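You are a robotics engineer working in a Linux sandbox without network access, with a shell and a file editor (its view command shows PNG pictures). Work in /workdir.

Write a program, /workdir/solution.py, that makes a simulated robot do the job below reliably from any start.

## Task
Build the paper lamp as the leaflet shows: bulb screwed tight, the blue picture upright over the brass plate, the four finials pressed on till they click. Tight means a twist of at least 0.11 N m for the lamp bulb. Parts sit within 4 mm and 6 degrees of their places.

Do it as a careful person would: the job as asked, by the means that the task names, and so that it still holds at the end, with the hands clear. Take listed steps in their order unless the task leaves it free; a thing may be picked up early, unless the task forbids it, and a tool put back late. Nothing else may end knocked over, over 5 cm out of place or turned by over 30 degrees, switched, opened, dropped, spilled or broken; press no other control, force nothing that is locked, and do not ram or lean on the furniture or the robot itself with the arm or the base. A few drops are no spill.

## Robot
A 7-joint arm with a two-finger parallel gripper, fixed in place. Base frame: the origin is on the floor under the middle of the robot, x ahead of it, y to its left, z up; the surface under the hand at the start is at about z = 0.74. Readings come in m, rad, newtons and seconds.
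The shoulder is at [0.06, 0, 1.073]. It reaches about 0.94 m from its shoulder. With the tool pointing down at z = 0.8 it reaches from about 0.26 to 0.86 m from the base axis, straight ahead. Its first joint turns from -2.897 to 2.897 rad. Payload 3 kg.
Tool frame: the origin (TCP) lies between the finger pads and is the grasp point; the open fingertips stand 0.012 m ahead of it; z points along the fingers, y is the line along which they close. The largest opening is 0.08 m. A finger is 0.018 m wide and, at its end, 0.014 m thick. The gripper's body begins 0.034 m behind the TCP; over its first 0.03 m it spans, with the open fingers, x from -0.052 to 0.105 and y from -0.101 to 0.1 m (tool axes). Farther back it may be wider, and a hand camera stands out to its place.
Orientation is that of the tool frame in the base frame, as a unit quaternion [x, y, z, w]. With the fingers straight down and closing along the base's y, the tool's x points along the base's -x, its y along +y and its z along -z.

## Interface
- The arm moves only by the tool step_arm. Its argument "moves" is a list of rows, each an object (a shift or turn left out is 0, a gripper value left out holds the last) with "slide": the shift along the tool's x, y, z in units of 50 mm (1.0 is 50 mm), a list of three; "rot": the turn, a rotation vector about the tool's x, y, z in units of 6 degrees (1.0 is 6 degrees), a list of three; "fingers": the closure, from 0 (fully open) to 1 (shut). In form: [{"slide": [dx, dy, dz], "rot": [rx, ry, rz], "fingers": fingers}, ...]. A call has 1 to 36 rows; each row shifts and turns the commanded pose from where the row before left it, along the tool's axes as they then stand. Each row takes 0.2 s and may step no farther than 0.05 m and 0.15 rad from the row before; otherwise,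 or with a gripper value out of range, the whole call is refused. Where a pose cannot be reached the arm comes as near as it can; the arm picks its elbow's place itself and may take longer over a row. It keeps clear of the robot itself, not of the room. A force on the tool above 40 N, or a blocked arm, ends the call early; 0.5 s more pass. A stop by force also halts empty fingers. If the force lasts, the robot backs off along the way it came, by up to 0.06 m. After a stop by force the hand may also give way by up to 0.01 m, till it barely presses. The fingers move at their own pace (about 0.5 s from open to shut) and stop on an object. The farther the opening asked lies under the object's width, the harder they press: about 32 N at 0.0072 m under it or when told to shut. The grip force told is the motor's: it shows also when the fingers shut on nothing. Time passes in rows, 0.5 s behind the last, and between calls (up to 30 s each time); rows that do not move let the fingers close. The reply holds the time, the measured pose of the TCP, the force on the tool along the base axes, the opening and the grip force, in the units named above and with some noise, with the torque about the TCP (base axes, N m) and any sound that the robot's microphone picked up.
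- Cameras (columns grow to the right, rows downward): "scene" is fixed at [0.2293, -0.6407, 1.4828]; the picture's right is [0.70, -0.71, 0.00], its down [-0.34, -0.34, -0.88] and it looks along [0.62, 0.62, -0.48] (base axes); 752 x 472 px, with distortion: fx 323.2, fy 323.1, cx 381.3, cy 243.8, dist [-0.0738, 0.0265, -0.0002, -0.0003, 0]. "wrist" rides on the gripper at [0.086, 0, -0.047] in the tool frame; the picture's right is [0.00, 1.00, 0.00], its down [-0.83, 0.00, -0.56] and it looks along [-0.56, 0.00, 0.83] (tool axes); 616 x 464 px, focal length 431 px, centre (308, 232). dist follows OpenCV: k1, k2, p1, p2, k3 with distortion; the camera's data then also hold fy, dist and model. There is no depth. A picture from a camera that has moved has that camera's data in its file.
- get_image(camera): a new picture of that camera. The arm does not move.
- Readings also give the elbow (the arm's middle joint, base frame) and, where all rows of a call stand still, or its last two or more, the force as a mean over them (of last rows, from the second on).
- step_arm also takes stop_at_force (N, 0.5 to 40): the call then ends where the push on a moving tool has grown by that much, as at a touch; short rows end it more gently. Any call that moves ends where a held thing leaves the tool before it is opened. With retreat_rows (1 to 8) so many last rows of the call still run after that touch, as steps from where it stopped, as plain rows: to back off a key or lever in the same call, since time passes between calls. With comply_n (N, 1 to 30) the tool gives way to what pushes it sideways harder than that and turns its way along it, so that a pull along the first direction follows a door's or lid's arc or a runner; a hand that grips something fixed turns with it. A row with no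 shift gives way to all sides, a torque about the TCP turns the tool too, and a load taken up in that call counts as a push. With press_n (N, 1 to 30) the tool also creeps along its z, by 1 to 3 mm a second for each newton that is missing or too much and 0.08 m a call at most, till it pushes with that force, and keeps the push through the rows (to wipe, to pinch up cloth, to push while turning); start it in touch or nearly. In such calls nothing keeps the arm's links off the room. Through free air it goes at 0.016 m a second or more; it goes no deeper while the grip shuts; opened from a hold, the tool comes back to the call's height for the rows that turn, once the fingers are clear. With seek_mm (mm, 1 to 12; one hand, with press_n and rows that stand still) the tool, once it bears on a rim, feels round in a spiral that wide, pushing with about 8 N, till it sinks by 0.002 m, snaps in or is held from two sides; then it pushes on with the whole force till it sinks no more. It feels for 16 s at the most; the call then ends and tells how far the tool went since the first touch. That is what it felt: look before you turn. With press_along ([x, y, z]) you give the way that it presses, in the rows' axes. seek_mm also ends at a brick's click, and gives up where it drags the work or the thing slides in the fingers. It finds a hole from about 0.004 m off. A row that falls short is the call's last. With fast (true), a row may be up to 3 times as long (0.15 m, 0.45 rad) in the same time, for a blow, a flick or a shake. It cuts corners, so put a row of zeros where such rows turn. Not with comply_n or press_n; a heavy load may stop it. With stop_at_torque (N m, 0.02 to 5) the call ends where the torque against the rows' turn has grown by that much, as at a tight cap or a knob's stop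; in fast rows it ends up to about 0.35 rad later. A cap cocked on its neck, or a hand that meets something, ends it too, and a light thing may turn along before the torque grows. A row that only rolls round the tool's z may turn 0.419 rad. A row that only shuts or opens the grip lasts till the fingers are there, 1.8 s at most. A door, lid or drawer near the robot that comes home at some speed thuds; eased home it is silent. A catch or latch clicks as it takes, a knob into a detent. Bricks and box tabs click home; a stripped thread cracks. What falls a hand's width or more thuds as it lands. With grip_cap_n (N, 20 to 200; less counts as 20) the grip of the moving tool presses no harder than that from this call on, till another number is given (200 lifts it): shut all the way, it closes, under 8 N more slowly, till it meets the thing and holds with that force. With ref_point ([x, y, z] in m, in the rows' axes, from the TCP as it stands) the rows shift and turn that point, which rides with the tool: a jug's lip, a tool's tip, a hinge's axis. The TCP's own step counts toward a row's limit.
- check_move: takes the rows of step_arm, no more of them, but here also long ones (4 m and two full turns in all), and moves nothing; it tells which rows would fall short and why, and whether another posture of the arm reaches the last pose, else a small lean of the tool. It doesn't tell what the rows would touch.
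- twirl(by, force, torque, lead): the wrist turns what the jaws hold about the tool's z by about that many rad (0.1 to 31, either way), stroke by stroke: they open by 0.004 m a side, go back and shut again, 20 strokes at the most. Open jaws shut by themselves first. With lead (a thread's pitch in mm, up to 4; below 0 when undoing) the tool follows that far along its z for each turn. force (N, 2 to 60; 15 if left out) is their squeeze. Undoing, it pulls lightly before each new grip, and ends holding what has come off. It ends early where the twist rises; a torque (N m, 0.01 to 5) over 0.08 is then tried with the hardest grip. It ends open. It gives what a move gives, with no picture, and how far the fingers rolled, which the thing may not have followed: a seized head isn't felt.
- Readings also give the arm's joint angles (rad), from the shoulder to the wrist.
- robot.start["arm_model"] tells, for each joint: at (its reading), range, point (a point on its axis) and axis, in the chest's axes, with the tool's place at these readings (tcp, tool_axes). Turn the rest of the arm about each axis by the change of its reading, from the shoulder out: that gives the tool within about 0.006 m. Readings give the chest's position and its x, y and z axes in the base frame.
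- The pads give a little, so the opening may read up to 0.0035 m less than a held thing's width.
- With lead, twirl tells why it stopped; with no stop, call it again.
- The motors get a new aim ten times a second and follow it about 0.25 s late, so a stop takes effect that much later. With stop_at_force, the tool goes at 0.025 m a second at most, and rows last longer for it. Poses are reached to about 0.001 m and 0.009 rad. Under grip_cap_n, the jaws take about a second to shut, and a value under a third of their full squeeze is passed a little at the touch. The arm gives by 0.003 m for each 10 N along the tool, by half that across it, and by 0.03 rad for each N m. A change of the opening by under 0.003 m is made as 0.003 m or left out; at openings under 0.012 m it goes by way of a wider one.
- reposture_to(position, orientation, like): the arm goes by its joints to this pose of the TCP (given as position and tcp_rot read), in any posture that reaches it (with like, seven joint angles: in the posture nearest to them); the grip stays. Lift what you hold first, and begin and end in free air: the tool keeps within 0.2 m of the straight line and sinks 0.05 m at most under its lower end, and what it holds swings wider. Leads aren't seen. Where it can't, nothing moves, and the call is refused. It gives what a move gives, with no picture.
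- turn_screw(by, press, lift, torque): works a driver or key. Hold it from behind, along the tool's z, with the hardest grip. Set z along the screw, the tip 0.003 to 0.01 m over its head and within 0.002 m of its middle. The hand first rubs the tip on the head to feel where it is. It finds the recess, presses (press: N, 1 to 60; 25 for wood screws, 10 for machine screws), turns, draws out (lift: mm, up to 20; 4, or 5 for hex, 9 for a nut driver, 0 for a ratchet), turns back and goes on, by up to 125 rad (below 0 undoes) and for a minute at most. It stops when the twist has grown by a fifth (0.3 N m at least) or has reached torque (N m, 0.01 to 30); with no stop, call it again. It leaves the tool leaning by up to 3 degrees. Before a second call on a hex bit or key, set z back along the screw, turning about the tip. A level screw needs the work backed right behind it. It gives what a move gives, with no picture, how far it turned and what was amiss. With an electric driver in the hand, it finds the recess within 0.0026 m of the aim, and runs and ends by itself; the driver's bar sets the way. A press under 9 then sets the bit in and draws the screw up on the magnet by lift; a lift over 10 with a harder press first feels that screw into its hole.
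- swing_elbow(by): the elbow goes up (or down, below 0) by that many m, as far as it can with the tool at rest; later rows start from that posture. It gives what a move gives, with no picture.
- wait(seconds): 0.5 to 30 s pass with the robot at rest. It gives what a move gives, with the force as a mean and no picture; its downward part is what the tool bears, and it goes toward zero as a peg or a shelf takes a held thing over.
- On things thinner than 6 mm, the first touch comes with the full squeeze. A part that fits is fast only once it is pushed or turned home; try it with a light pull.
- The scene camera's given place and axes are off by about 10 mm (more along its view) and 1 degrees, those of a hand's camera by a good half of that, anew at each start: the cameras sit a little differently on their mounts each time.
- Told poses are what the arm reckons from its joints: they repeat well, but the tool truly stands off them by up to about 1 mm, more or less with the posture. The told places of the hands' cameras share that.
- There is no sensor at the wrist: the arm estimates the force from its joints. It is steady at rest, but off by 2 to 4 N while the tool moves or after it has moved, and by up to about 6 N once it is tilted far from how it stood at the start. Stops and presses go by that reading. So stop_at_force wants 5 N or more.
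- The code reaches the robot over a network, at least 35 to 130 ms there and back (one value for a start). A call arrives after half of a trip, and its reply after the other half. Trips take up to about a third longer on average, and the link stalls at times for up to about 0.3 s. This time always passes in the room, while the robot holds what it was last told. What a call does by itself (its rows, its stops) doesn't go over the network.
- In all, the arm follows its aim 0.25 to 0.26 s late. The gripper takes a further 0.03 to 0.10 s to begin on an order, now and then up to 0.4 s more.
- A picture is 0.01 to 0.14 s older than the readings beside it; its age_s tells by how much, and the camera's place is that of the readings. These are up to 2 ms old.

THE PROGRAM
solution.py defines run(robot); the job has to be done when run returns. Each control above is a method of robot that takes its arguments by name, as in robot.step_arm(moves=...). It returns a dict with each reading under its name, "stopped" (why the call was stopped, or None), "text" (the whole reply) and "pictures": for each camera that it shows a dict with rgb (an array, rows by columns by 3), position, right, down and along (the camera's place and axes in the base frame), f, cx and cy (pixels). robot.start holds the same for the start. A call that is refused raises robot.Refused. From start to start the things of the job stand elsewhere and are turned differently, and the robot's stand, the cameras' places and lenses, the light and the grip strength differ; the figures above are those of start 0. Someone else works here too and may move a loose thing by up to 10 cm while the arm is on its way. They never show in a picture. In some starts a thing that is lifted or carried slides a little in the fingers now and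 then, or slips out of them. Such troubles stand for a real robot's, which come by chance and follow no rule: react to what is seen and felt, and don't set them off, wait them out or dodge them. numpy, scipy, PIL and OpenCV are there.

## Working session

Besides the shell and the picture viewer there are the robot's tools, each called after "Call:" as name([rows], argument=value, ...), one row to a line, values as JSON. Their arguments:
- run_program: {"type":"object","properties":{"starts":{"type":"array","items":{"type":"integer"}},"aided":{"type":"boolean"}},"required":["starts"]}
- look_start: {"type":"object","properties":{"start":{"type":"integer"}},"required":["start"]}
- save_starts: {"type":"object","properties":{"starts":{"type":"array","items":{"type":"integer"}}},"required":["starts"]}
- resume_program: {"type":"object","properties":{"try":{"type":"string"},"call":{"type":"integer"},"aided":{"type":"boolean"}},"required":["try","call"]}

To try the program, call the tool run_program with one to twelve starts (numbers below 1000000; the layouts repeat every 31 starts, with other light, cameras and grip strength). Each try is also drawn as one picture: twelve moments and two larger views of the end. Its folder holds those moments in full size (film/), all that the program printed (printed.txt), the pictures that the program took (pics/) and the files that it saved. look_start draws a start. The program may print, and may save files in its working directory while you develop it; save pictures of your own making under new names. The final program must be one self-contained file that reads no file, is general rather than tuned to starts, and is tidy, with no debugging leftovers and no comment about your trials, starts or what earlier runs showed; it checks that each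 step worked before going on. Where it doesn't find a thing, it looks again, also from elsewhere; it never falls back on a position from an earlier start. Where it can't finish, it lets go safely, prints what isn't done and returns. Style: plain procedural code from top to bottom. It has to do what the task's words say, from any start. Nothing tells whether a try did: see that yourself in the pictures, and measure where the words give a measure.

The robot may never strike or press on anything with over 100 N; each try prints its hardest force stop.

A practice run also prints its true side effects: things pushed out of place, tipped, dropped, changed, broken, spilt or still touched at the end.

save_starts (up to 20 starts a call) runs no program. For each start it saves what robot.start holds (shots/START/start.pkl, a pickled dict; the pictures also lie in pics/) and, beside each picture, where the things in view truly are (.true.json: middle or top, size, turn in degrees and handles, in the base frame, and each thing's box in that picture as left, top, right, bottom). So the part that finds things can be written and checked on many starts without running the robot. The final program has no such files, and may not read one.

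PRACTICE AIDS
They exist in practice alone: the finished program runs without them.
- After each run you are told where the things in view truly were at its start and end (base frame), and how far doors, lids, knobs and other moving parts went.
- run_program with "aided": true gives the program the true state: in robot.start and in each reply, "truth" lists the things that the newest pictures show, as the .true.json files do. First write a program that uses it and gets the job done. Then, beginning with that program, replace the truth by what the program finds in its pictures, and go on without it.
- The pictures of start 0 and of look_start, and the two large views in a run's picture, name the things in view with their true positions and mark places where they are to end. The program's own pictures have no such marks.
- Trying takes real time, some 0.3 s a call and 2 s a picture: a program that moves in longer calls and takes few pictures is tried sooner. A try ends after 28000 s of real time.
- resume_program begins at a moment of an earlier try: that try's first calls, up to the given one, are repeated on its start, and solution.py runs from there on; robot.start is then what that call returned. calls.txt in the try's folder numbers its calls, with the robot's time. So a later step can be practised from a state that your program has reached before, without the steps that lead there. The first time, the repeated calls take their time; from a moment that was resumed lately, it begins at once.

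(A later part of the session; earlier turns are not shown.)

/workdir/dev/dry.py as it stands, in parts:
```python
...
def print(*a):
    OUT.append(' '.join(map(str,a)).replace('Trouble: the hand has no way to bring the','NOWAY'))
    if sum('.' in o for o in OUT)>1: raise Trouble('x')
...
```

```bash
cd /workdir && cat src/50_handle.py
```

```text
# ---------------------------------------------------------------- taking and putting

# How each kind is held: the height of the grip on its axis, its width there, the room for the open
# fingers, and the turns about its axis and the pitches (degrees) that the hand may take.
GRIPS = {
    "base": (0.0155, 0.032, 0.02, range(0, 360, 30), (0, 15, 30)),
    "bulb": (0.047, 0.038, 0.018, (0, 180), (25, 35, 45, 55, 65, 75, 85)),
    "post": (0.152, 0.02, 0.016, (0, 90, 180, 270), (0, 15, 30, 45, 60, 75, 90)),
    "panel": (0.136, 0.005, 0.025, (0, 180), (0, 10, 20)),
    "frame": (0.048, 0.014, 0.026, (0, 180), (0, 15, 30)),
    "finial": (0.013, 0.018, 0.016, (0, 180), (0, 15, 45, 60, 75, 90, 105)),
}
# How far each kind goes down from its first touch of the lamp to its seat.
DEPTHS = {"bulb": 0.011, "post": 0.016, "panel": 0.16, "frame": 0.023, "finial": 0.011}
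HOVER = 0.032     # how high over that first touch the load is brought before it is lowered
LOOSE = 0.002     # how high a finial stays on its peg until it is pressed
# Where the load feels for its way in, from the place where that should be.
RINGS = ((0, [0]), (0.002, [90, 270, 0, 180]), (0, [0]), (0.003, [45, 225, 135, 315]), (0.004, [90, 270, 0, 180]))
TAPS = [size * heading(yaw * DEG) for size, yaws in RINGS for yaw in yaws]
# Things that lie: the height of their middle on the axis, and the ways to hold them if they only have to be moved,
# the surest first: the place along the axis, the opening, and the skews and rolls (degrees) that the hand may take.
LYING = {
    "finial": (0.015, [(0, 0.034, (0, 15, -15), [0]), (0.001, 0.05, (90, 75, 105), [0]), (-0.002, 0.026, [0], [0]),
                       (-0.001, 0.044, (30, 45, 60, -30, -45, -60), [0])]),
    "bulb": (0.047, [(0, 0.056, (0, 15, -15), [0]), (0, 0.052, (0, 15, -15, 30, -30), (0, 10, -10, 20, -20)),
                     (-0.014, 0.08, [90], [0]), (0, 0.052, (42, -42), (0, 12, -12))]),
    "post": (0.08, [(along / 1000, 0.036, [0], (0, 10, -10, 20, -20))
                    for along in (0, -20, 20, -35, 35, -50, 50, -70, 70)]),
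}


def on_table(name, pose):
    return kind_of(name) in RESTS and (pose[2, 2] < 0.9 if name in POSTS else pose[2, 3] < TABLE + 0.05)


def lying(names):
    return [name for name in names if name in WORLD and kind_of(name) in LYING and on_table(name, WORLD[name])]


def open_width(name):
    return sum(GRIPS[kind_of(name)][1:3])


def clear_of_table(name, grip, width):
    """A grip, raised as far as the tips of the open fingers need."""
    tool = WORLD[name] @ grip
    lowest = apply(tool, np.c_[CORNERS * (0.009, width / 2 + 0.014), np.full(4, 0.012)])[:, 2].min()
    return invert(WORLD[name]) @ shift(Z * max(TABLE + 0.002 - lowest, 0)) @ tool


def grips_for(name):
    """The tool poses, in a part's own axes, by which it can be taken and set in its seat."""
    height, _, _, spins, pitches = GRIPS[kind_of(name)]
    pitches = np.unique([pitches, np.negative(pitches)]) * DEG
    heights = np.maximum(height, 0.0035 + 0.012 * np.abs(np.cos(pitches)) + 0.009 * np.abs(np.sin(pitches)))
    if kind_of(name) == "finial" and WORLD[name][2, 2] > 0.9:
        spins, heights = range(0, 360, 45), heights + 0.001
    ahead = shift(X * 0.007 * (kind_of(name) == "panel"))      # so the hand's back and its camera clear the pegs
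    grips = [from_above(Z * height, spin * DEG, pitch) @ ahead
             for spin in spins for pitch, height in zip(pitches, heights)]
    return [clear_of_table(name, grip, open_width(name)) for grip in grips if (WORLD[name] @ grip)[2, 2] < -0.3]


def middle_of(name):
    """A level pose in the middle of a lying finial or post, or of the bulb's globe, heading along its axis."""
    pose = WORLD[name]
    return upright(*apply(pose, Z * LYING[kind_of(name)][0]), np.arctan2(pose[1, 2], pose[0, 2]))


def shifting_grips(name):
    """Sets of grips by which a lying thing can be moved, each with its opening; the surest come first."""
    middle = invert(WORLD[name]) @ middle_of(name)
    for along, width, skews, rolls in LYING[kind_of(name)][1]:
        grips = [middle @ from_above(X * along, (skew + side) * DEG, pitch * DEG) @ turn(X * roll * DEG)
                 for skew in skews for side in (0, 180) for pitch in range(-45, 46, 15) for roll in rolls]
        yield [clear_of_table(name, grip, width) for grip in grips], width


def tip_grips(width):
    """Grips on the bulb by the fingertips, which reach farthest: random ones, drawn ever closer round the roomiest."""
    limits = np.array([42 * DEG, 60 * DEG, 30 * DEG, 0.006])      # skew, pitch, roll, offset along the pads
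    rows = np.c_[DICE.uniform(-limits, limits, (1500, 4)), np.arange(1500) % 2 * np.pi]
    for count in range(14):
        tools = middle_of("bulb") @ [from_above(0 * Z, skew + side, pitch) @ turn(X * roll) @ shift((offset, 0, -0.012))
                                     for skew, pitch, roll, offset, side in rows]
        joints, cost = postures(tools[:, None])
        gap = np.minimum(hand_gap(tools, width, ["bulb"]), arm_gap(joints[:, 0], ["bulb"]))
        best = np.argsort(np.where(np.isfinite(cost), -gap, np.inf))[:40]
        rows = np.tile(rows[best], (8, 1))
        rows[40:, :4] = np.clip(rows[40:, :4] + DICE.normal(0, 0.2 * 0.8 ** count * limits, (280, 4)), -limits, limits)
    return invert(WORLD["bulb"]) @ tools[best]


def take_path(tool):
    """The hand comes along its fingers, or from straight above if they do not close level; then it lifts."""
    back = Z if abs(tool[2, 1]) > 0.05 else -tool[:3, 2]
    return [shift(back * way) @ tool for way in (0.07, 0.035, 0.015, 0)] + [shift(Z * 0.04) @ tool]


def drawn_back(tool, way):
    """The open hand draws back along its fingers, but always upward, so that they stay off the lamp."""
    return shift(way * unit(np.r_[-tool[:2, 2], max(-tool[2, 2], 0.25)])) @ tool


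def put_path(tool, depth):
    down = [shift(Z * height) @ tool for height in (depth + HOVER, depth / 2, 0)]
    return down + [drawn_back(tool, 0.03), drawn_back(tool, 0.06)]


def leaning(tools):
    return np.arccos(np.clip([-tool[2, 2] for tool in tools], -1, 1))


def rate_takes(tools, width, skip):
    joints, cost = rate_paths([take_path(tool) for tool in tools], width, skip)
    return joints, cost + leaning(tools) + sum(np.abs(tools - miss).max((1, 2)) < 0.1 for miss in MISSES)


def rate_puts(tools, width, depth, skip):
    joints, cost = rate_paths([put_path(tool, depth) for tool in tools], width, skip)
    return joints, cost + 0.5 * leaning(tools)


def best_transfer(name, grips, width, goals, depth, penalties=0):
    """The best way to bring a thing to one of some goals: the cost, the grip, the joints before it, which goal."""
    joints, take_cost = rate_takes([WORLD[name] @ grip for grip in grips], width, [name])
    cost = np.full((len(grips), len(goals)), np.inf)
    for index in np.flatnonzero(np.isfinite(take_cost)):
        there, put_cost = rate_puts([goal @ grips[index] for goal in goals], width, depth, [name])
        cost[index] = take_cost[index] + put_cost + 0.1 * np.abs(there[:, 0] - joints[index, -1]).max(1) + penalties
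    index, goal = np.unravel_index(cost.argmin(), cost.shape)
    return cost[index, goal], grips[index], joints[index, 0], goal


def take(name, grip, width, joints, anyhow=False, lift=0.04):
    """Goes to a thing, looks whether it is still there, grips it and lifts it; anyhow, if it only has to be moved."""
    planned, middle = WORLD[name], middle_of(name) if anyhow else None
    fingers(width)
    travel(take_path(planned @ grip)[0], joints)
    if on_table(name, planned):
        expect(name, [look()])
    elif kind_of(name) != "panel":
        follow(name, [look()], 0.003, STEADY)
    if apart(planned, WORLD[name]) > 0.006 or angle_between(planned, WORLD[name]) > 12 * DEG:
        raise Trouble(f"the {kind_of(name)} has moved")
    if anyhow:      # the hand keeps its planned attitude
        grip = invert(WORLD[name]) @ shift((middle_of(name) - middle)[:3, 3]) @ planned @ grip
    far, near, _, tool, _ = take_path(WORLD[name] @ grip)
    slide(near)
    arrived = slide(tool, 0.005, stop_at_force=10)
    if not arrived or not -0.0045 < fingers(0) - GRIPS[kind_of(name)][1] < (width if anyhow else 0.0025):
        MISSES.append(tool)
        fingers(width)
        slide(far)
        raise Trouble(f"the fingers did not get hold of the {kind_of(name)}")
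    held = invert(measured()) @ WORLD[name]
    held[1, 3] = invert(grip)[1, 3]
    STATE.update(load=(name, pose_of(invert(grip)[:3, :3], held[:3, 3])), width=opening(), open=width)
    forget(name)
    nudge(Z * lift, 0.01)


def check_load(view):
    """Corrects the pose of an upright load, which may have swung between the pads, or slid down as it hangs or hung.

    Tells whether the view shows how the load sits.
    """
    name, held = STATE["load"]
    tool, pose, kind = view["tool"], view["tool"] @ held, kind_of(name)
    level = upright(*tool[:3, 3], np.arctan2(-tool[0, 1], tool[1, 1]))
    # A post is seen too nearly end on to tell its height; touch tells that.
    play, steps = (0, 0) if kind == "post" else (0.001, 10 if kind == "panel" else 4)
    downs = [-Z, -pose[:3, :3] @ HOMES[name][2, :3]] if kind in ("bulb", "finial") else [-Z]
    slides = [0 * Z] + [0.003 * (step + 1) * down for down in downs for step in range(steps)]
    freedom = play / 2, 0.0003, play, 0.002, 0.0005, 0.0005
    fits = [fit([view], name, shift(way) @ pose, freedom, 0.004, level) for way in slides]
    fits.append(fit([view], name, pose, (0.001, 0.0003, 3 * play, 0.002, 0.03, 0.0005), 0.012, level))
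    doubts = [min(5 * np.linalg.norm(way), 0.08) for way in slides] + [0.15 + 40 / (fits[-1][2] + 1)]
    pose, share, _ = fits[np.argmax([share - doubt for (_, share, _), doubt in zip(fits, doubts)])]
    if share > 0.5:
        STATE["load"] = view["load"] = name, invert(tool) @ pose
    return share > 0.5


def check_hang(view):
    """Corrects the pose of a post that hangs by its peg, and may do so askew."""
    (name, held), tool = STATE["load"], view["tool"]
    level = upright(*apply(tool, Z * 0.01), np.arctan2(-tool[0, 1], tool[1, 1]))
    fits = [fit([view], name, shift(Z * way) @ tool @ held, (0.003, 0.0003, 0.002, 0.03, 0.03, 0.03), 0.008, level)
            for way in np.linspace(-0.009, 0.009, 7)]
    STATE["load"] = name, invert(tool) @ max(fits, key=lambda result: result[1])[0]


def check_hold():
    """Sets a panel back in its slot if it has slid far down in the fingers as it was lifted."""
    name, held = STATE["load"]
    check_load(look())
    if apart(held, STATE["load"][1]) > 0.012:
        lower(HOMES[name])
        let_go(HOMES[name])
        raise Trouble("the panel has slid in the fingers")
    STATE["load"] = name, held


def tool_for(pose):
    return pose @ invert(STATE["load"][1])


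def height_over(goal):
    return measured()[2, 3] - tool_for(goal)[2, 3]


def hover_over(goal, depth):
    path = put_path(tool_for(goal), depth)
    joints, cost = postures(np.array([path]))
    if np.isinf(cost[0]):
        raise NoWay("the arm does not reach")
    travel(path[0], joints[0, 0])


def gauge_post(goal):
    """Touches a post down beside its hole, which tells how far it has slid down in the fingers."""
    name, held = STATE["load"]
    nudge(Z * (0.045 - height_over(goal)), 0.005)
    slide(tool_for(goal @ shift((0.005, 0.005, 0.045))), 0.005)
    if not nudge(-Z * 0.035, 0.001, stop_at_force=5):
        STATE["load"] = name, held @ shift(Z * (DEPTHS["post"] - height_over(goal)))


def enter(goal, depth, floor):
    """Taps round a seat till the load goes in, down to floor over its goal at the most. Tells whether it did."""
    rim = depth + 0.008
    for count, aside in enumerate(TAPS):
        target = goal @ shift(aside)
        slide(tool_for(shift(Z * (rim + 0.008)) @ target), 0.005, stop_at_force=8)
        for _ in range(3):
            miss = (target - measured() @ STATE["load"][1])[:3, 3]
            nudge(miss * (0.7, 0.7, 0) - Z * 0.002, 0.003)
        unstopped = nudge(Z * (floor - height_over(goal)), 0.001, stop_at_force=5)
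        if unstopped or height_over(goal) < depth - min(depth / 7, 0.006):
            return True
        if count == 0 and STATE["load"][0] in POSTS:
            gauge_post(goal)
        rim = height_over(goal) + 0.002
        nudge(Z * 0.008, 0.004)
    return False


def lower(goal):
    """Lowers the load till it bears on something, more firmly if that is too early. Returns how high it stays."""
    for force in (6, 9, 13):
        if height_over(goal) < 0.02 or nudge(Z * (0.012 - height_over(goal)), 0.004, stop_at_force=force):
            nudge(-Z * (height_over(goal) + 0.008), 0.001, stop_at_force=force)
        if height_over(goal) < 0.0025:
            break
    return height_over(goal)


def insert(goal, depth):
    """Feels the load into a seat, or lifts it clear again. Tells whether it is in."""
    if enter(goal, depth, max(depth - 0.012, 0.001)) and abs(lower(goal)) < min(0.7 * depth, 0.032):
        return True
    nudge(Z * (depth + HOVER - height_over(goal)), 0.005, stop_at_force=15)
    return False


def all_clicked():
    """Whether as many finials have been heard to snap on, and not to pop off again, as sit on the lamp."""
    return STATE["clicks"] >= sum(name in BUILT for name in FINIALS)


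def press_down(forces):
    """Pushes straight down, ever harder, till the click is heard."""
    for force in forces:
        if not all_clicked():
            nudge(-Z * (0.004 + 0.0007 * force), 0.001, stop_at_force=force)


def push_home(name):
    """Pushes on the top of a finial with the end of a finger."""
    tools = [from_above(apply(WORLD[name], Z * 0.0335), yaw * DEG, pitch * DEG) @ shift((0, 0.006, -0.012))
             for yaw in range(0, 360, 30) for pitch in (0, 10)]
    index, joints = best_path([take_path(tool) for tool in tools], 3 * leaning(tools), 0, [name])
    fingers(0)
    travel(shift(Z * 0.03) @ tools[index], joints[1])
    if not nudge(-Z * 0.036, 0.002, stop_at_force=6):
        press_down((20, 30))
    nudge(Z * 0.04, 0.01)


def secure_finials():
    """Pushes on the finials of the lamp, the newest first, till all have clicked. Tells whether they have."""
    for name in reversed(BUILT):
        if name in FINIALS and not all_clicked():
            with suppress(Trouble):
                push_home(name)
    return all_clicked()


def let_go(pose):
    """Opens the fingers and draws them back, leaving the load at a pose."""
    name, STATE["load"] = STATE["load"][0], None
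    WORLD.update(with_parts(name, pose))
    fingers(STATE["open"])
    slide(drawn_back(STATE["aim"], 0.06), 0.015)


def put_down(goal):
    """Sets the load on the table, and sees where it comes to rest."""
    name = STATE["load"][0]
    hover_over(goal, 0)
    lower(goal)
    let_go(goal)
    expect(name, look_at(goal[:3, 3], np.pi, 75 * DEG, 0.36) if name in ("base", "frame") else [look()], 0.012)


def sight_seat(seat):
    """Brings the load over a seat of the lamp and looks at both; where the lamp does not show, also from elsewhere."""
    name = STATE["load"][0]
    kind = kind_of(name)
    hover_over(WORLD["base"] @ seat, DEPTHS[kind])
    view = look()
    if not check_load(view) and kind == "finial" and STATE["attempt"] < 3:
        raise Trouble("the finial has shifted in the fingers")
    if kind == "finial":
        follow("base", [view], 0.004, STEADY)
    elif kind != "frame" and not follow("base", [view]):       # the frame hides the lamp from the camera
        expect("base", look_at(WORLD["base"][:3, 3], np.pi, 60 * DEG, 0.4))
        hover_over(WORLD["base"] @ seat, DEPTHS[kind])


def park(seat):
    """Leaves the finial in the hand loose on a peg, to be taken again from above."""
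    sight_seat(seat)
    goal = shift(Z * LOOSE) @ WORLD["base"] @ seat
    if not enter(goal, DEPTHS["finial"] - LOOSE, 0.0015):
        raise Trouble("the finial does not go onto its peg")
    let_go(goal)


def stand_aside():
    """Stands the finial in the hand on the table, where it topples if it has swung. Tells whether there was a way."""
    name = STATE["load"][0]
    goals = open_places(name)
    costs = rate_puts([tool_for(goal) for goal in goals], STATE["open"], 0, ())[1]
    if np.isinf(costs.min()):
        return False
    goal = goals[costs.argmin()]
    hover_over(goal, 0)
    lower(goal)
    let_go(goal)
    search(name, [view for side in (135, 225) for view in look_at(goal[:3, 3], side * DEG, 62 * DEG, 0.27)])
    return True


def put_back():
    """Returns the load to where it was taken from; a finial that was upright rather goes on the table."""
    name = STATE["load"][0]
    home = HOMES[name]
    if name in FINIALS and home[2, 2] > 0.9:
        if not stand_aside():
            park(invert(WORLD["base"]) @ shift(-Z * LOOSE) @ home)
    elif on_table(name, home):
        put_down(home)
    else:
        depth = 0.016 if kind_of(name) == "post" else 0.022
        hover_over(home, depth)
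        if name in POSTS and opening() < 0.01:
            check_hang(look())
        else:
            check_load(look())
        if not insert(home, depth):
            raise Trouble(f"the {kind_of(name)} does not go back into its rack")
        let_go(home)


def put_in(seat):
    """Sets the load in a seat of the lamp, and sees that it stays there; a finial has to click."""
    name = STATE["load"][0]
    kind = kind_of(name)
    for _ in range(2):
        sight_seat(seat)
        if insert(WORLD["base"] @ seat, DEPTHS[kind]):
            break
    else:
        raise Trouble(f"the {kind} does not go into its seat")
    BUILT[name] = seat
    if kind == "finial":
        press_down((14, 20))
    let_go(WORLD["base"] @ seat)
    seated = secure_finials() if kind == "finial" else not inspect([name])
    if not seated:
        del BUILT[name]
        forget(name)
        raise Trouble(f"the {kind} is not fast in its seat")
```

```bash
cd /workdir && cat dev/res.py; cat dev/log.py; cat dev/lg.sh; ls runs | tail -20; ls keep
```

```text
def resume(robot,d,n):
    import glob
    d=sorted(glob.glob('/workdir/runs/0*_start%d'%d))[0] if isinstance(d,int) else '/workdir/runs/'+d
    s=pickle.load(open(d+'/stock.pk','rb')); v=pickle.load(open(d+'/v%03d.pkl'%n,'rb')); st=v['state']
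    load_arm(s['start']); WORLD.update(st['WORLD']); BUILT.update(st['BUILT']); CAMERA.update(st['CAMERA']); HOMES.update(st.get('HOMES',{})); STATE['snapped']=False
    STATE.update(robot=_Robot(robot),reply=v['read'],load=st['load'],ground=s['ground'],picture=s['picture'],width=v['read']['grip_width'])
    STATE.update(st.get('STATE',{})); STATE.setdefault('aim',measured()); _N[0]=n


# ---- dev logging (appended after src)
import pickle, time, builtins, json
np.set_printoptions(precision=2, suppress=True, linewidth=220)
_LOG=open('log.txt','w')
def L(*a):
    builtins.print('%6.1f'%STATE['reply']['clock'],*a,file=_LOG); _LOG.flush()
def print(*a):
    L('PRINT',*a); builtins.print('%.0f'%STATE['reply']['clock'],*a)
_STD=('clock','position','tcp_rot','contact_force','ft_torque','grip_width','grasp_force','joint angles','elbow','chest position','chest axes','mean force',"joints allow a turn about the tool's z of")
_N=[0]; _TR={}
_KIND={'paper lamp base':'base','lamp post':'post','white lattice panel':'panel','blue picture panel':'panel','lamp top frame':'frame','lamp bulb':'bulb','brass finial':'finial'}
_MID={'base':-0.006,'post':0.0835,'panel':0.079,'frame':0.029,'bulb':0.033,'finial':0.016}
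def _truth(r):
    T=r.get('truth') or []
    return T['things'] if isinstance(T,dict) else T
class _Robot:
    def __init__(s,r): s.r=r; s.start=r.start; s.Refused=r.Refused
    def __getattr__(s,k):
        def f(**a):
            _N[0]+=1; r=getattr(s.r,k)(**a)
            if k=='get_image':
                r['read']={k:v for k,v in STATE['reply'].items() if k not in('pictures',)}; r['state']=dict(WORLD=dict(WORLD),BUILT=dict(BUILT),CAMERA=dict(CAMERA),load=STATE['load'],HOMES=dict(HOMES),STATE={k:v for k,v in STATE.items() if k not in('robot','reply')})
                pickle.dump(r,open('v%03d.pkl'%_N[0],'wb')); _TR['now']=_truth(r); L('  #%d picture'%_N[0])
            elif k!='wait':
                x=[l[:75] for l in r['text'].split('\n') if l.split(':')[0] not in _STD and l.strip() and not l.startswith('truth')]
                o={q:v for q,v in a.items() if q not in('moves','position','orientation','like','press_along')}
                L('  #%d'%_N[0],k[:4],o or '',np.array(r['position'])*1000,'F',np.array(r['contact_force']).round(0),'g %.1f'%(r['grip_width']*1000),x or '')
            return r
        return f
def _vs(name,pose):
    k=kind_of(name); T=[t for t in _TR.get('now',[]) if _KIND.get(t['name'])==k]
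    if not T: return ''
    m=apply(pose,Z*_MID[k]); t=min(T,key=lambda t:np.linalg.norm(m-t['centre']))
    return 'est-true %s dyaw %.1f tilt est %.1f true %s'%((m-t['centre'])*1000,wrap(yaw_of(pose)-t['yaw']*DEG)/DEG,np.arccos(min(pose[2,2],1))/DEG,t['tilt'])
def _wrap(fn,before=None,after=None):
    f=globals()[fn]
    def g(*a,**k):
        if before: before(*a,**k)
        r=f(*a,**k)
        if after: after(r,*a,**k)
        return r
    globals()[fn]=g
_F=[]
_wrap('fit',after=lambda r,*a,**k:_F.append((round(float(r[1]),2),int(r[2]))))
_wrap('follow',after=lambda r,n,v,*a:L('follow',n,r,_F[-1:],_vs(n,WORLD[n]) if len(v)==1 else ''))
_wrap('search',before=lambda *a:_F.clear(),after=lambda r,n,v:L('search',n,r,sorted(_F)[::-1][:3],WORLD[n][:3,3]*1000 if r else ''))
def _cl0(v): _TR['held']=STATE['load'][1]; _F.clear()
def _cl1(r,v):
    d=STATE['load'][1]@invert(_TR['held']); L('load',STATE['load'][0],_F,'change',d[:3,3]*1000,Rotation.from_matrix(d[:3,:3]).as_rotvec()/DEG,_vs(STATE['load'][0],v['tool']@STATE['load'][1]))
_wrap('check_load',_cl0,_cl1)
_wrap('take',before=lambda n,g,w,j,**k:L('TAKE',n,'at',WORLD[n][:3,3]*1000,'lean %.0f'%(np.arccos(min(1,-(WORLD[n]@g)[2,2]))/DEG),'skew %.0f'%(np.arcsin(min(1,abs(g[2,1])))/DEG),'w %.0f'%(w*1000)))
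_wrap('lower',after=lambda r,*a:L('lower rest %.1f'%(r*1000)))
_wrap('enter',after=lambda r,g,*a:L('enter',r,'%.1f'%(height_over(g)*1000)))
_wrap('sits_right',after=lambda r,n,v,*a:L('sits',n,r,_F[-1]))
_wrap('put_down',before=lambda g:L('PUT DOWN',g[:3,3]*1000))
_wrap('turn_to_match',after=lambda r,n,s,p:L('match',n,np.array(s),r))
_wrap('lamp_site',after=lambda r:L('SITE',r[:3,3]*1000,'from',WORLD['base'][:3,3]*1000))
_wrap('take_stock',after=lambda r,*a:pickle.dump(dict(WORLD=dict(WORLD),ground=STATE['ground'],picture=STATE['picture'],start={k:v for k,v in STATE['robot'].start.items() if k!='pictures'},reply={k:v for k,v in STATE['reply'].items() if k!='pictures'},CAMERA=dict(CAMERA)),open('stock.pk','wb')))
_run=run
def run(robot):
    t=time.time(); _run(_Robot(robot)); L('real',time.time()-t)
# lg.sh RUNDIR FROM TO [all]: compact log
f=$(ls -d /workdir/runs/*_start$1 | tail -1)/log.txt
awk -v a=$2 -v b=$3 '$1>=a && $1<=b' $f | if [ -n "$4" ]; then cat; else grep -v "picture$" | grep -v "step  \[\|repo  \["; fi | sed "s/stopped in row \([0-9]*\): the force on the tool changed.*/STOP\1/; s/'stop_at_force'/saf/; s/est-true/e-t/; s/tilt est/tilt/; s/  */ /g" | cut -c1-170
048_start538
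049_start538
050_start538
051_start538
052_start538
053_start538
054_start538
055_start539
055_start540
055_start541
055_start542
055_start543
055_start544
055_start545
055_start546
055_start547
055_start548
056_start545
056_start548
057_start548
final_046.py
src_046
```

```bash
cd /workdir && cat src/*.py > solution.py && python3 -m py_compile solution.py && awk 'length>120' solution.py | wc -l && md5sum solution.py && rm -rf keep/src_058 && cp -r src keep/src_058 && cp solution.py keep/final_058.py && (python3 -m pyflakes solution.py 2>/dev/null || echo "no pyflakes") && grep -n "open(\|pickle\|truth" solution.py; python3 - <<'E'
import ast,re
s=open('/workdir/solution.py').read(); t=ast.parse(s)
names=[n.name for n in t.body if isinstance(n,(ast.FunctionDef,ast.ClassDef))]
print([n for n in names if len(re.findall(r'\b'+n+r'\b',s))<2])
E
```

```text
0
fc7c54afa260b92f6b290ff1c175f694  solution.py
no pyflakes
['run']
```

Call:
run_program(starts=[549,550,551,552,553,554,555,556,557,558,559,560])

```text
start 549: the program ran to its end; ended at 1018 s after 587 calls; force stops 0; side effects: none; picture: runs/058_start549/film.png
truly, at the start (base frame, m): paper lamp base middle [0.763, 0.05, 0.767], turned -153.0 degrees; lamp post middle [0.8, 0.415, 0.847], turned 0.0 degrees; lamp post middle [0.8, 0.365, 0.847], turned -90.0 degrees; lamp post middle [0.8, 0.315, 0.847], turned 90.0 degrees; lamp post middle [0.8, 0.265, 0.847], turned 180.0 degrees; white lattice panel middle [0.813, -0.22, 0.825], turned -90.0 degrees; white lattice panel middle [0.763, -0.22, 0.825], turned -90.0 degrees; white lattice panel middle [0.717, -0.22, 0.825], turned -90.0 degrees; blue picture panel middle [0.663, -0.22, 0.825], turned -90.0 degrees; lamp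 top frame middle [0.661, 0.422, 0.769], turned 1.0 degrees; lamp bulb middle [0.608, -0.009, 0.755], turned -37.0 degrees; brass finial middle [0.623, 0.133, 0.749], turned -89.0 degrees; brass finial middle [0.639, 0.307, 0.749], turned 74.0 degrees; brass finial middle [0.585, 0.183, 0.749], turned 59.0 degrees; brass finial middle [0.715, 0.243, 0.749], turned -132.0 degrees
truly, at the end (base frame, m): paper lamp base middle [0.724, 0.052, 0.767], turned -146.0 degrees; lamp post middle [0.64, 0.068, 0.857], turned -56.0 degrees; lamp post middle [0.708, -0.031, 0.858], turned 35.0 degrees; lamp post middle [0.74, 0.136, 0.858], turned -146.0 degrees; lamp post middle [0.807, 0.037, 0.857], turned 124.0 degrees; white lattice panel middle [0.674, 0.019, 0.853], turned -55.0 degrees; white lattice panel middle [0.773, 0.086, 0.853], turned 124.0 degrees; white lattice panel middle [0.757, 0.003, 0.853], turned 34.0 degrees; blue picture panel middle [0.69, 0.102, 0.853], turned -146.0 degrees; lamp top frame middle [0.724, 0.052, 0.963], turned 34.0 degrees; lamp bulb middle [0.724, 0.052, 0.807], turned 103.0 degrees; brass finial middle [0.64, 0.068, 0.962], turned 127.0 degrees; brass finial middle [0.708, -0.031, 0.962], turned -98.0 degrees; brass finial middle [0.74, 0.136, 0.962], turned 127.0 degrees; brass finial middle [0.807, 0.037, 0.962], turned -90.0 degrees
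Trouble: the post has slid down to its peg.
Trouble: the panel has slid in the fingers.
The lamp is built.

start 550: the program ran to its end; ended at 870 s after 476 calls; force stops 0; side effects: none; picture: runs/058_start550/film.png
truly, at the start (base frame, m): paper lamp base middle [0.733, 0.07, 0.767], turned -179.0 degrees; lamp post middle [0.8, 0.415, 0.847], turned 0.0 degrees; lamp post middle [0.8, 0.365, 0.847], turned -90.0 degrees; lamp post middle [0.8, 0.315, 0.847], turned 90.0 degrees; lamp post middle [0.8, 0.265, 0.847], turned 180.0 degrees; white lattice panel middle [0.813, -0.22, 0.825], turned -90.0 degrees; white lattice panel middle [0.763, -0.22, 0.825], turned -90.0 degrees; white lattice panel middle [0.717, -0.22, 0.825], turned -90.0 degrees; blue picture panel middle [0.663, -0.22, 0.825], turned -90.0 degrees; lamp top frame middle [0.608, 0.477, 0.769], turned 107.0 degrees; lamp bulb middle [0.62, -0.043, 0.755], turned 135.0 degrees; brass finial middle [0.761, 0.337, 0.749], turned 84.0 degrees; brass finial middle [0.673, 0.251, 0.749], turned 109.0 degrees; brass finial middle [0.708, 0.306, 0.749], turned -169.0 degrees; brass finial middle [0.538, 0.106, 0.749], turned -18.0 degrees
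truly, at the end (base frame, m): paper lamp base middle [0.724, 0.072, 0.767], turned -179.0 degrees; lamp post middle [0.664, 0.011, 0.857], turned 1.0 degrees; lamp post middle [0.662, 0.132, 0.857], turned -89.0 degrees; lamp post middle [0.784, 0.013, 0.857], turned 91.0 degrees; lamp post middle [0.782, 0.133, 0.857], turned -180.0 degrees; white lattice panel middle [0.663, 0.072, 0.853], turned -89.0 degrees; white lattice panel middle [0.723, 0.012, 0.853], turned 0.0 degrees; white lattice panel middle [0.783, 0.073, 0.853], turned 91.0 degrees; blue picture panel middle [0.722, 0.132, 0.853], turned -179.0 degrees; lamp top frame middle [0.724, 0.072, 0.963], turned 1.0 degrees; brass finial middle [0.662, 0.132, 0.962], turned 84.0 degrees; brass finial middle [0.784, 0.013, 0.962], turned -86.0 degrees; brass finial middle [0.782, 0.133, 0.962], turned 112.0 degrees; brass finial middle [0.664, 0.011, 0.962], turned -113.0 degrees
The lamp is built.

start 551: the program ran to its end; ended at 1188 s after 650 calls; force stops 0; side effects: none; picture: runs/058_start551/film.png
truly, at the start (base frame, m): paper lamp base middle [0.699, 0.164, 0.767], turned 39.0 degrees; lamp post middle [0.7, 0.515, 0.847], turned 0.0 degrees; lamp post middle [0.7, 0.465, 0.847], turned -90.0 degrees; lamp post middle [0.7, 0.415, 0.847], turned 90.0 degrees; lamp post middle [0.7, 0.365, 0.847], turned 180.0 degrees; white lattice panel middle [0.713, -0.12, 0.825], turned -90.0 degrees; white lattice panel middle [0.663, -0.12, 0.825], turned -90.0 degrees; white lattice panel middle [0.617, -0.12, 0.825], turned -90.0 degrees; blue picture panel middle [0.563, -0.12, 0.825], turned -90.0 degrees; lamp top frame middle [0.522, 0.572, 0.769], turned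 -94.0 degrees; lamp bulb middle [0.501, -0.204, 0.755], turned 9.0 degrees; brass finial middle [0.753, 0.017, 0.749], turned 18.0 degrees; brass finial middle [0.425, 0.283, 0.749], turned 115.0 degrees; brass finial middle [0.583, 0.003, 0.749], turned 121.0 degrees; brass finial middle [0.439, 0.086, 0.749], turned -1.0 degrees
truly, at the end (base frame, m): paper lamp base middle [0.699, 0.164, 0.767], turned 39.0 degrees; lamp post middle [0.615, 0.172, 0.857], turned -51.0 degrees; lamp post middle [0.708, 0.248, 0.857], turned -140.0 degrees; lamp post middle [0.69, 0.079, 0.857], turned 39.0 degrees; lamp post middle [0.784, 0.155, 0.857], turned 129.0 degrees; white lattice panel middle [0.746, 0.201, 0.853], turned 129.0 degrees; white lattice panel middle [0.662, 0.21, 0.853], turned -141.0 degrees; white lattice panel middle [0.653, 0.125, 0.853], turned -51.0 degrees; blue picture panel middle [0.736, 0.117, 0.853], turned 39.0 degrees; lamp top frame middle [0.699, 0.165, 0.963], turned -141.0 degrees; lamp bulb middle [0.699, 0.164, 0.807], turned 128.0 degrees; brass finial middle [0.69, 0.079, 0.962], turned -118.0 degrees; brass finial middle [0.784, 0.155, 0.962], turned 23.0 degrees; brass finial middle [0.708, 0.248, 0.962], turned 104.0 degrees; brass finial middle [0.615, 0.172, 0.962], turned 124.0 degrees; paper lamp leaflet middle [0.933, 0.214, 0.873], turned -90.0 degrees
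Trouble: the frame slipped out of the fingers.
Trouble: the finial is not fast in its seat.
Trouble: the fingers did not get hold of the finial.
Trouble: the finial has shifted in the fingers.
The lamp is built.

start 552: the program ran to its end; ended at 934 s after 518 calls; force stops 0; side effects: none; picture: runs/058_start552/film.png
truly, at the start (base frame, m): paper lamp base middle [0.566, 0.188, 0.767], turned 25.0 degrees; lamp post middle [0.7, 0.465, 0.847], turned 0.0 degrees; lamp post middle [0.7, 0.415, 0.847], turned -90.0 degrees; lamp post middle [0.7, 0.365, 0.847], turned 90.0 degrees; lamp post middle [0.7, 0.315, 0.847], turned 180.0 degrees; white lattice panel middle [0.713, -0.17, 0.825], turned -90.0 degrees; white lattice panel middle [0.663, -0.17, 0.825], turned -90.0 degrees; white lattice panel middle [0.617, -0.17, 0.825], turned -90.0 degrees; blue picture panel middle [0.563, -0.17, 0.825], turned -90.0 degrees; lamp top frame middle [0.541, 0.504, 0.769], turned -153.0 degrees; lamp bulb middle [0.468, 0.006, 0.755], turned 173.0 degrees; brass finial middle [0.528, -0.064, 0.749], turned 161.0 degrees; brass finial middle [0.775, -0.083, 0.749], turned 56.0 degrees; brass finial middle [0.625, 0.01, 0.749], turned -125.0 degrees; brass finial middle [0.777, 0.087, 0.749], turned 159.0 degrees
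truly, at the end (base frame, m): paper lamp base middle [0.566, 0.188, 0.767], turned 25.0 degrees; lamp post middle [0.537, 0.109, 0.858], turned 24.0 degrees; lamp post middle [0.486, 0.218, 0.857], turned -65.0 degrees; lamp post middle [0.646, 0.159, 0.857], turned 114.0 degrees; lamp post middle [0.595, 0.268, 0.858], turned -155.0 degrees; white lattice panel middle [0.621, 0.214, 0.853], turned 115.0 degrees; white lattice panel middle [0.542, 0.243, 0.853], turned -155.0 degrees; white lattice panel middle [0.512, 0.164, 0.853], turned -65.0 degrees; blue picture panel middle [0.592, 0.133, 0.853], turned 25.0 degrees; lamp top frame middle [0.566, 0.189, 0.963], turned -155.0 degrees; lamp bulb middle [0.566, 0.188, 0.807], turned -65.0 degrees; brass finial middle [0.595, 0.268, 0.962], turned 115.0 degrees; brass finial middle [0.537, 0.109, 0.962], turned -58.0 degrees; brass finial middle [0.486, 0.218, 0.962], turned -160.0 degrees; brass finial middle [0.646, 0.159, 0.962], turned -39.0 degrees
Trouble: the finial is not where it should be.
The lamp is built.

start 553: the program ran to its end; ended at 954 s after 521 calls; force stops 0; side effects: none; picture: runs/058_start553/film.png
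truly, at the start (base frame, m): paper lamp base middle [0.76, 0.009, 0.767], turned 48.0 degrees; lamp post middle [0.75, 0.365, 0.847], turned 0.0 degrees; lamp post middle [0.75, 0.315, 0.847], turned -90.0 degrees; lamp post middle [0.75, 0.265, 0.847], turned 90.0 degrees; lamp post middle [0.75, 0.215, 0.847], turned 180.0 degrees; white lattice panel middle [0.763, -0.27, 0.825], turned -90.0 degrees; white lattice panel middle [0.713, -0.27, 0.825], turned -90.0 degrees; white lattice panel middle [0.667, -0.27, 0.825], turned -90.0 degrees; blue picture panel middle [0.613, -0.27, 0.825], turned -90.0 degrees; lamp top frame middle [0.612, 0.293, 0.769], turned 171.0 degrees; lamp bulb middle [0.587, -0.03, 0.755], turned 52.0 degrees; brass finial middle [0.612, 0.129, 0.749], turned 94.0 degrees; brass finial middle [0.475, 0.065, 0.749], turned -32.0 degrees; brass finial middle [0.483, -0.049, 0.749], turned -142.0 degrees; brass finial middle [0.685, -0.147, 0.749], turned -169.0 degrees
truly, at the end (base frame, m): paper lamp base middle [0.725, 0.011, 0.767], turned 48.0 degrees; lamp post middle [0.64, 0.007, 0.857], turned -43.0 degrees; lamp post middle [0.721, 0.096, 0.857], turned -132.0 degrees; lamp post middle [0.729, -0.074, 0.857], turned 47.0 degrees; lamp post middle [0.81, 0.016, 0.857], turned 138.0 degrees; white lattice panel middle [0.766, 0.056, 0.853], turned 138.0 degrees; white lattice panel middle [0.681, 0.051, 0.853], turned -132.0 degrees; white lattice panel middle [0.685, -0.033, 0.853], turned -42.0 degrees; blue picture panel middle [0.771, -0.028, 0.853], turned 48.0 degrees; lamp top frame middle [0.725, 0.011, 0.963], turned -132.0 degrees; lamp bulb middle [0.725, 0.011, 0.807], turned 114.0 degrees; brass finial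 middle [0.64, 0.007, 0.962], turned -134.0 degrees; brass finial middle [0.729, -0.074, 0.962], turned -108.0 degrees; brass finial middle [0.721, 0.096, 0.962], turned 115.0 degrees; brass finial middle [0.81, 0.016, 0.962], turned -72.0 degrees
Trouble: the panel has slid in the fingers.
The lamp is built.

start 554: the program ran to its end; ended at 989 s after 547 calls; force stops 0; side effects: none; picture: runs/058_start554/film.png
truly, at the start (base frame, m): paper lamp base middle [0.838, 0.08, 0.767], turned 59.0 degrees; lamp post middle [0.8, 0.415, 0.847], turned 0.0 degrees; lamp post middle [0.8, 0.365, 0.847], turned -90.0 degrees; lamp post middle [0.8, 0.315, 0.847], turned 90.0 degrees; lamp post middle [0.8, 0.265, 0.847], turned 180.0 degrees; white lattice panel middle [0.813, -0.22, 0.825], turned -90.0 degrees; white lattice panel middle [0.763, -0.22, 0.825], turned -90.0 degrees; white lattice panel middle [0.717, -0.22, 0.825], turned -90.0 degrees; blue picture panel middle [0.663, -0.22, 0.825], turned -90.0 degrees; lamp top frame middle [0.638, 0.404, 0.769], turned -143.0 degrees; lamp bulb middle [0.666, -0.064, 0.755], turned 53.0 degrees; brass finial middle [0.538, 0.196, 0.749], turned 152.0 degrees; brass finial middle [0.645, 0.02, 0.749], turned -62.0 degrees; brass finial middle [0.544, 0.024, 0.749], turned -82.0 degrees; brass finial middle [0.634, 0.12, 0.749], turned 154.0 degrees
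truly, at the end (base frame, m): paper lamp base middle [0.725, 0.059, 0.767], turned 66.0 degrees; lamp post middle [0.646, 0.028, 0.857], turned -23.0 degrees; lamp post middle [0.694, 0.138, 0.858], turned -114.0 degrees; lamp post middle [0.756, -0.02, 0.858], turned 66.0 degrees; lamp post middle [0.804, 0.089, 0.857], turned 156.0 degrees; white lattice panel middle [0.67, 0.083, 0.853], turned -114.0 degrees; white lattice panel middle [0.748, 0.114, 0.853], turned 156.0 degrees; white lattice panel middle [0.7, 0.004, 0.853], turned -24.0 degrees; blue picture panel middle [0.779, 0.034, 0.853], turned 67.0 degrees; lamp top frame middle [0.725, 0.059, 0.963], turned -114.0 degrees; lamp bulb middle [0.725, 0.059, 0.807], turned 92.0 degrees; brass finial middle [0.756, -0.021, 0.962], turned -90.0 degrees; brass finial middle [0.804, 0.089, 0.962], turned -145.0 degrees; brass finial middle [0.694, 0.138, 0.962], turned 96.0 degrees; brass finial middle [0.646, 0.028, 0.962], turned -165.0 degrees
Trouble: the bulb has moved.
The lamp is built.

start 555: the program ran to its end; ended at 799 s after 417 calls; force stops 0; side effects: none; picture: runs/058_start555/film.png
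truly, at the start (base frame, m): paper lamp base middle [0.545, 0.078, 0.767], turned 64.0 degrees; lamp post middle [0.7, 0.465, 0.847], turned 0.0 degrees; lamp post middle [0.7, 0.415, 0.847], turned -90.0 degrees; lamp post middle [0.7, 0.365, 0.847], turned 90.0 degrees; lamp post middle [0.7, 0.315, 0.847], turned 180.0 degrees; white lattice panel middle [0.713, -0.17, 0.825], turned -90.0 degrees; white lattice panel middle [0.663, -0.17, 0.825], turned -90.0 degrees; white lattice panel middle [0.617, -0.17, 0.825], turned -90.0 degrees; blue picture panel middle [0.563, -0.17, 0.825], turned -90.0 degrees; lamp top frame middle [0.532, 0.469, 0.769], turned -180.0 degrees; lamp bulb middle [0.809, 0.046, 0.755], turned 4.0 degrees; brass finial middle [0.604, 0.26, 0.749], turned -18.0 degrees; brass finial middle [0.689, 0.213, 0.749], turned -110.0 degrees; brass finial middle [0.485, 0.281, 0.749], turned 1.0 degrees; brass finial middle [0.73, 0.264, 0.749], turned 142.0 degrees
truly, at the end (base frame, m): paper lamp base middle [0.544, 0.078, 0.767], turned 64.0 degrees; lamp post middle [0.464, 0.05, 0.857], turned -25.0 degrees; lamp post middle [0.516, 0.158, 0.857], turned -116.0 degrees; lamp post middle [0.572, -0.003, 0.857], turned 65.0 degrees; lamp post middle [0.624, 0.106, 0.857], turned 154.0 degrees; white lattice panel middle [0.57, 0.132, 0.853], turned 155.0 degrees; white lattice panel middle [0.518, 0.023, 0.853], turned -26.0 degrees; white lattice panel middle [0.489, 0.103, 0.853], turned -115.0 degrees; blue picture panel middle [0.598, 0.051, 0.853], turned 65.0 degrees; lamp top frame middle [0.543, 0.077, 0.963], turned 64.0 degrees; lamp bulb middle [0.544, 0.078, 0.807], turned 51.0 degrees; brass finial middle [0.624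, 0.106, 0.962], turned 63.0 degrees; brass finial middle [0.516, 0.158, 0.962], turned 107.0 degrees; brass finial middle [0.572, -0.003, 0.962], turned -71.0 degrees; brass finial middle [0.464, 0.05, 0.962], turned -101.0 degrees
The lamp is built.

start 556: the program ran to its end; ended at 942 s after 512 calls; force stops 0; side effects: none; picture: runs/058_start556/film.png
truly, at the start (base frame, m): paper lamp base middle [0.729, 0.096, 0.767], turned 100.0 degrees; lamp post middle [0.7, 0.465, 0.847], turned 0.0 degrees; lamp post middle [0.7, 0.415, 0.847], turned -90.0 degrees; lamp post middle [0.7, 0.365, 0.847], turned 90.0 degrees; lamp post middle [0.7, 0.315, 0.847], turned 180.0 degrees; white lattice panel middle [0.713, -0.17, 0.825], turned -90.0 degrees; white lattice panel middle [0.663, -0.17, 0.825], turned -90.0 degrees; white lattice panel middle [0.617, -0.17, 0.825], turned -90.0 degrees; blue picture panel middle [0.563, -0.17, 0.825], turned -90.0 degrees; lamp top frame middle [0.558, 0.44, 0.769], turned 93.0 degrees; lamp bulb middle [0.459, 0.021, 0.755], turned 161.0 degrees; brass finial middle [0.688, -0.072, 0.749], turned 41.0 degrees; brass finial middle [0.416, 0.3, 0.749], turned 40.0 degrees; brass finial middle [0.502, 0.119, 0.749], turned 108.0 degrees; brass finial middle [0.747, 0.236, 0.749], turned 144.0 degrees
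truly, at the end (base frame, m): paper lamp base middle [0.648, 0.14, 0.767], turned 99.0 degrees; lamp post middle [0.599, 0.071, 0.857], turned 9.0 degrees; lamp post middle [0.579, 0.189, 0.858], turned -81.0 degrees; lamp post middle [0.718, 0.09, 0.857], turned 100.0 degrees; lamp post middle [0.698, 0.209, 0.857], turned -172.0 degrees; white lattice panel middle [0.638, 0.199, 0.853], turned -170.0 degrees; white lattice panel middle [0.658, 0.081, 0.853], turned 9.0 degrees; white lattice panel middle [0.589, 0.13, 0.853], turned -81.0 degrees; blue picture panel middle [0.707, 0.149, 0.853], turned 100.0 degrees; lamp top frame middle [0.649, 0.139, 0.963], turned 100.0 degrees; lamp bulb middle [0.648, 0.14, 0.807], turned -71.0 degrees; brass finial middle [0.599, 0.071, 0.962], turned 100.0 degrees; brass finial middle [0.698, 0.209, 0.962], turned 106.0 degrees; brass finial middle [0.579, 0.189, 0.962], turned 154.0 degrees; brass finial middle [0.718, 0.09, 0.962], turned -55.0 degrees
Trouble: the finial slipped out of the fingers.
The lamp is built.

start 557: the program ran to its end; ended at 888 s after 483 calls; force stops 0; side effects: none; picture: runs/058_start557/film.png
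truly, at the start (base frame, m): paper lamp base middle [0.611, 0.192, 0.767], turned 21.0 degrees; lamp post middle [0.75, 0.465, 0.847], turned 0.0 degrees; lamp post middle [0.75, 0.415, 0.847], turned -90.0 degrees; lamp post middle [0.75, 0.365, 0.847], turned 90.0 degrees; lamp post middle [0.75, 0.315, 0.847], turned 180.0 degrees; white lattice panel middle [0.763, -0.17, 0.825], turned -90.0 degrees; white lattice panel middle [0.713, -0.17, 0.825], turned -90.0 degrees; white lattice panel middle [0.667, -0.17, 0.825], turned -90.0 degrees; blue picture panel middle [0.613, -0.17, 0.825], turned -90.0 degrees; lamp top frame middle [0.614, 0.449, 0.769], turned 51.0 degrees; lamp bulb middle [0.654, 0.006, 0.755], turned 78.0 degrees; brass finial middle [0.831, 0.171, 0.749], turned -7.0 degrees; brass finial middle [0.465, -0.039, 0.749], turned -60.0 degrees; brass finial middle [0.477, 0.282, 0.749], turned 71.0 degrees; brass finial middle [0.588, -0.037, 0.749], turned 143.0 degrees
truly, at the end (base frame, m): paper lamp base middle [0.611, 0.192, 0.767], turned 21.0 degrees; lamp post middle [0.533, 0.225, 0.857], turned -69.0 degrees; lamp post middle [0.577, 0.113, 0.858], turned 21.0 degrees; lamp post middle [0.645, 0.269, 0.858], turned -159.0 degrees; lamp post middle [0.689, 0.157, 0.857], turned 112.0 degrees; white lattice panel middle [0.667, 0.212, 0.853], turned 112.0 degrees; white lattice panel middle [0.59, 0.247, 0.853], turned -159.0 degrees; white lattice panel middle [0.555, 0.17, 0.853], turned -69.0 degrees; blue picture panel middle [0.632, 0.135, 0.853], turned 22.0 degrees; lamp top frame middle [0.61, 0.192, 0.963], turned 21.0 degrees; lamp bulb middle [0.611, 0.192, 0.807], turned 89.0 degrees; brass finial middle [0.533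, 0.225, 0.962], turned -106.0 degrees; brass finial middle [0.645, 0.27, 0.962], turned 107.0 degrees; brass finial middle [0.577, 0.113, 0.962], turned -88.0 degrees; brass finial middle [0.689, 0.157, 0.962], turned -70.0 degrees
Trouble: the fingers did not get hold of the finial.
The lamp is built.

start 558: the program ran to its end; ended at 852 s after 448 calls; force stops 0; side effects: none; picture: runs/058_start558/film.png
truly, at the start (base frame, m): paper lamp base middle [0.605, -0.013, 0.767], turned 91.0 degrees; lamp post middle [0.7, 0.365, 0.847], turned 0.0 degrees; lamp post middle [0.7, 0.315, 0.847], turned -90.0 degrees; lamp post middle [0.7, 0.265, 0.847], turned 90.0 degrees; lamp post middle [0.7, 0.215, 0.847], turned 180.0 degrees; white lattice panel middle [0.713, -0.27, 0.825], turned -90.0 degrees; white lattice panel middle [0.663, -0.27, 0.825], turned -90.0 degrees; white lattice panel middle [0.617, -0.27, 0.825], turned -90.0 degrees; blue picture panel middle [0.563, -0.27, 0.825], turned -90.0 degrees; lamp top frame middle [0.549, 0.401, 0.769], turned -4.0 degrees; lamp bulb middle [0.487, -0.247, 0.755], turned -71.0 degrees; brass finial middle [0.454, 0.196, 0.749], turned -39.0 degrees; brass finial middle [0.567, 0.148, 0.749], turned 143.0 degrees; brass finial middle [0.68, 0.107, 0.749], turned -169.0 degrees; brass finial middle [0.488, -0.082, 0.749], turned -15.0 degrees
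truly, at the end (base frame, m): paper lamp base middle [0.605, -0.013, 0.767], turned 90.0 degrees; lamp post middle [0.665, 0.047, 0.857], turned -179.0 degrees; lamp post middle [0.545, 0.046, 0.857], turned -90.0 degrees; lamp post middle [0.666, -0.073, 0.857], turned 91.0 degrees; lamp post middle [0.545, -0.074, 0.857], turned 0.0 degrees; white lattice panel middle [0.604, 0.046, 0.853], turned -180.0 degrees; white lattice panel middle [0.546, -0.015, 0.853], turned -90.0 degrees; white lattice panel middle [0.606, -0.073, 0.853], turned 0.0 degrees; blue picture panel middle [0.665, -0.013, 0.853], turned 90.0 degrees; lamp top frame middle [0.605, -0.013, 0.963], turned -90.0 degrees; lamp bulb middle [0.605, -0.013, 0.807], turned 95.0 degrees; brass finial middle [0.545, 0.046, 0.962], turned 109.0 degrees; brass finial middle [0.545, -0.074, 0.962], turned -88.0 degrees; brass finial middle [0.666, -0.073, 0.962], turned -114.0 degrees; brass finial middle [0.665, 0.047, 0.962], turned 117.0 degrees
The lamp is built.

start 559: the program ran to its end; ended at 883 s after 486 calls; force stops 0; side effects: none; picture: runs/058_start559/film.png
truly, at the start (base frame, m): paper lamp base middle [0.729, -0.036, 0.767], turned -73.0 degrees; lamp post middle [0.8, 0.415, 0.847], turned 0.0 degrees; lamp post middle [0.8, 0.365, 0.847], turned -90.0 degrees; lamp post middle [0.8, 0.315, 0.847], turned 90.0 degrees; lamp post middle [0.8, 0.265, 0.847], turned 180.0 degrees; white lattice panel middle [0.813, -0.22, 0.825], turned -90.0 degrees; white lattice panel middle [0.763, -0.22, 0.825], turned -90.0 degrees; white lattice panel middle [0.717, -0.22, 0.825], turned -90.0 degrees; blue picture panel middle [0.663, -0.22, 0.825],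 turned -90.0 degrees; lamp top frame middle [0.678, 0.466, 0.769], turned -74.0 degrees; lamp bulb middle [0.574, 0.203, 0.755], turned 163.0 degrees; brass finial middle [0.717, 0.186, 0.749], turned -13.0 degrees; brass finial middle [0.586, 0.278, 0.749], turned 26.0 degrees; brass finial middle [0.558, 0.01, 0.749], turned -64.0 degrees; brass finial middle [0.619, 0.115, 0.749], turned 31.0 degrees
truly, at the end (base frame, m): paper lamp base middle [0.726, -0.03, 0.767], turned -82.0 degrees; lamp post middle [0.659, 0.021, 0.857], turned -82.0 degrees; lamp post middle [0.777, 0.038, 0.857], turned -172.0 degrees; lamp post middle [0.675, -0.098, 0.857], turned 7.0 degrees; lamp post middle [0.794, -0.081, 0.857], turned 98.0 degrees; white lattice panel middle [0.718, 0.029, 0.853], turned -172.0 degrees; white lattice panel middle [0.734, -0.089, 0.853], turned 8.0 degrees; white lattice panel middle [0.786, -0.022, 0.853], turned 98.0 degrees; blue picture panel middle [0.667, -0.038, 0.853], turned -82.0 degrees; lamp top frame middle [0.726, -0.03, 0.963], turned -82.0 degrees; lamp bulb middle [0.726, -0.03, 0.807], turned 86.0 degrees; brass finial middle [0.794, -0.082, 0.962], turned -48.0 degrees; brass finial middle [0.777, 0.038, 0.962], turned 102.0 degrees; brass finial middle [0.659, 0.021, 0.962], turned 124.0 degrees; brass finial middle [0.675, -0.098, 0.962], turned -138.0 degrees
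The lamp is built.

start 560: the program ran to its end; ended at 887 s after 466 calls; force stops 0; side effects: none; picture: runs/058_start560/film.png
truly, at the start (base frame, m): paper lamp base middle [0.614, 0.057, 0.767], turned 178.0 degrees; lamp post middle [0.75, 0.365, 0.847], turned 0.0 degrees; lamp post middle [0.75, 0.315, 0.847], turned -90.0 degrees; lamp post middle [0.75, 0.265, 0.847], turned 90.0 degrees; lamp post middle [0.75, 0.215, 0.847], turned 180.0 degrees; white lattice panel middle [0.763, -0.27, 0.825], turned -90.0 degrees; white lattice panel middle [0.713, -0.27, 0.825], turned -90.0 degrees; white lattice panel middle [0.667, -0.27, 0.825], turned -90.0 degrees; blue picture panel middle [0.613, -0.27, 0.825], turned -90.0 degrees; lamp top frame middle [0.589, 0.359, 0.769], turned 117.0 degrees; lamp bulb middle [0.736, -0.055, 0.755], turned 132.0 degrees; brass finial middle [0.829, 0.019, 0.749], turned -104.0 degrees; brass finial middle [0.481, -0.205, 0.749], turned -84.0 degrees; brass finial middle [0.802, -0.196, 0.749], turned 126.0 degrees; brass finial middle [0.643, -0.114, 0.749], turned 92.0 degrees
truly, at the end (base frame, m): paper lamp base middle [0.613, 0.057, 0.767], turned 178.0 degrees; lamp post middle [0.551, -0.001, 0.857], turned -2.0 degrees; lamp post middle [0.555, 0.119, 0.858], turned -92.0 degrees; lamp post middle [0.671, -0.005, 0.858], turned 88.0 degrees; lamp post middle [0.675, 0.115, 0.857], turned 178.0 degrees; white lattice panel middle [0.553, 0.06, 0.853], turned -92.0 degrees; white lattice panel middle [0.611, -0.002, 0.853], turned -2.0 degrees; white lattice panel middle [0.673, 0.055, 0.853], turned 88.0 degrees; blue picture panel middle [0.616, 0.117, 0.853],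 turned 178.0 degrees; lamp top frame middle [0.613, 0.057, 0.963], turned 178.0 degrees; brass finial middle [0.675, 0.115, 0.962], turned 115.0 degrees; brass finial middle [0.551, -0.001, 0.962], turned -112.0 degrees; brass finial middle [0.555, 0.119, 0.962], turned 135.0 degrees; brass finial middle [0.671, -0.005, 0.962], turned -106.0 degrees
The lamp is built.
```

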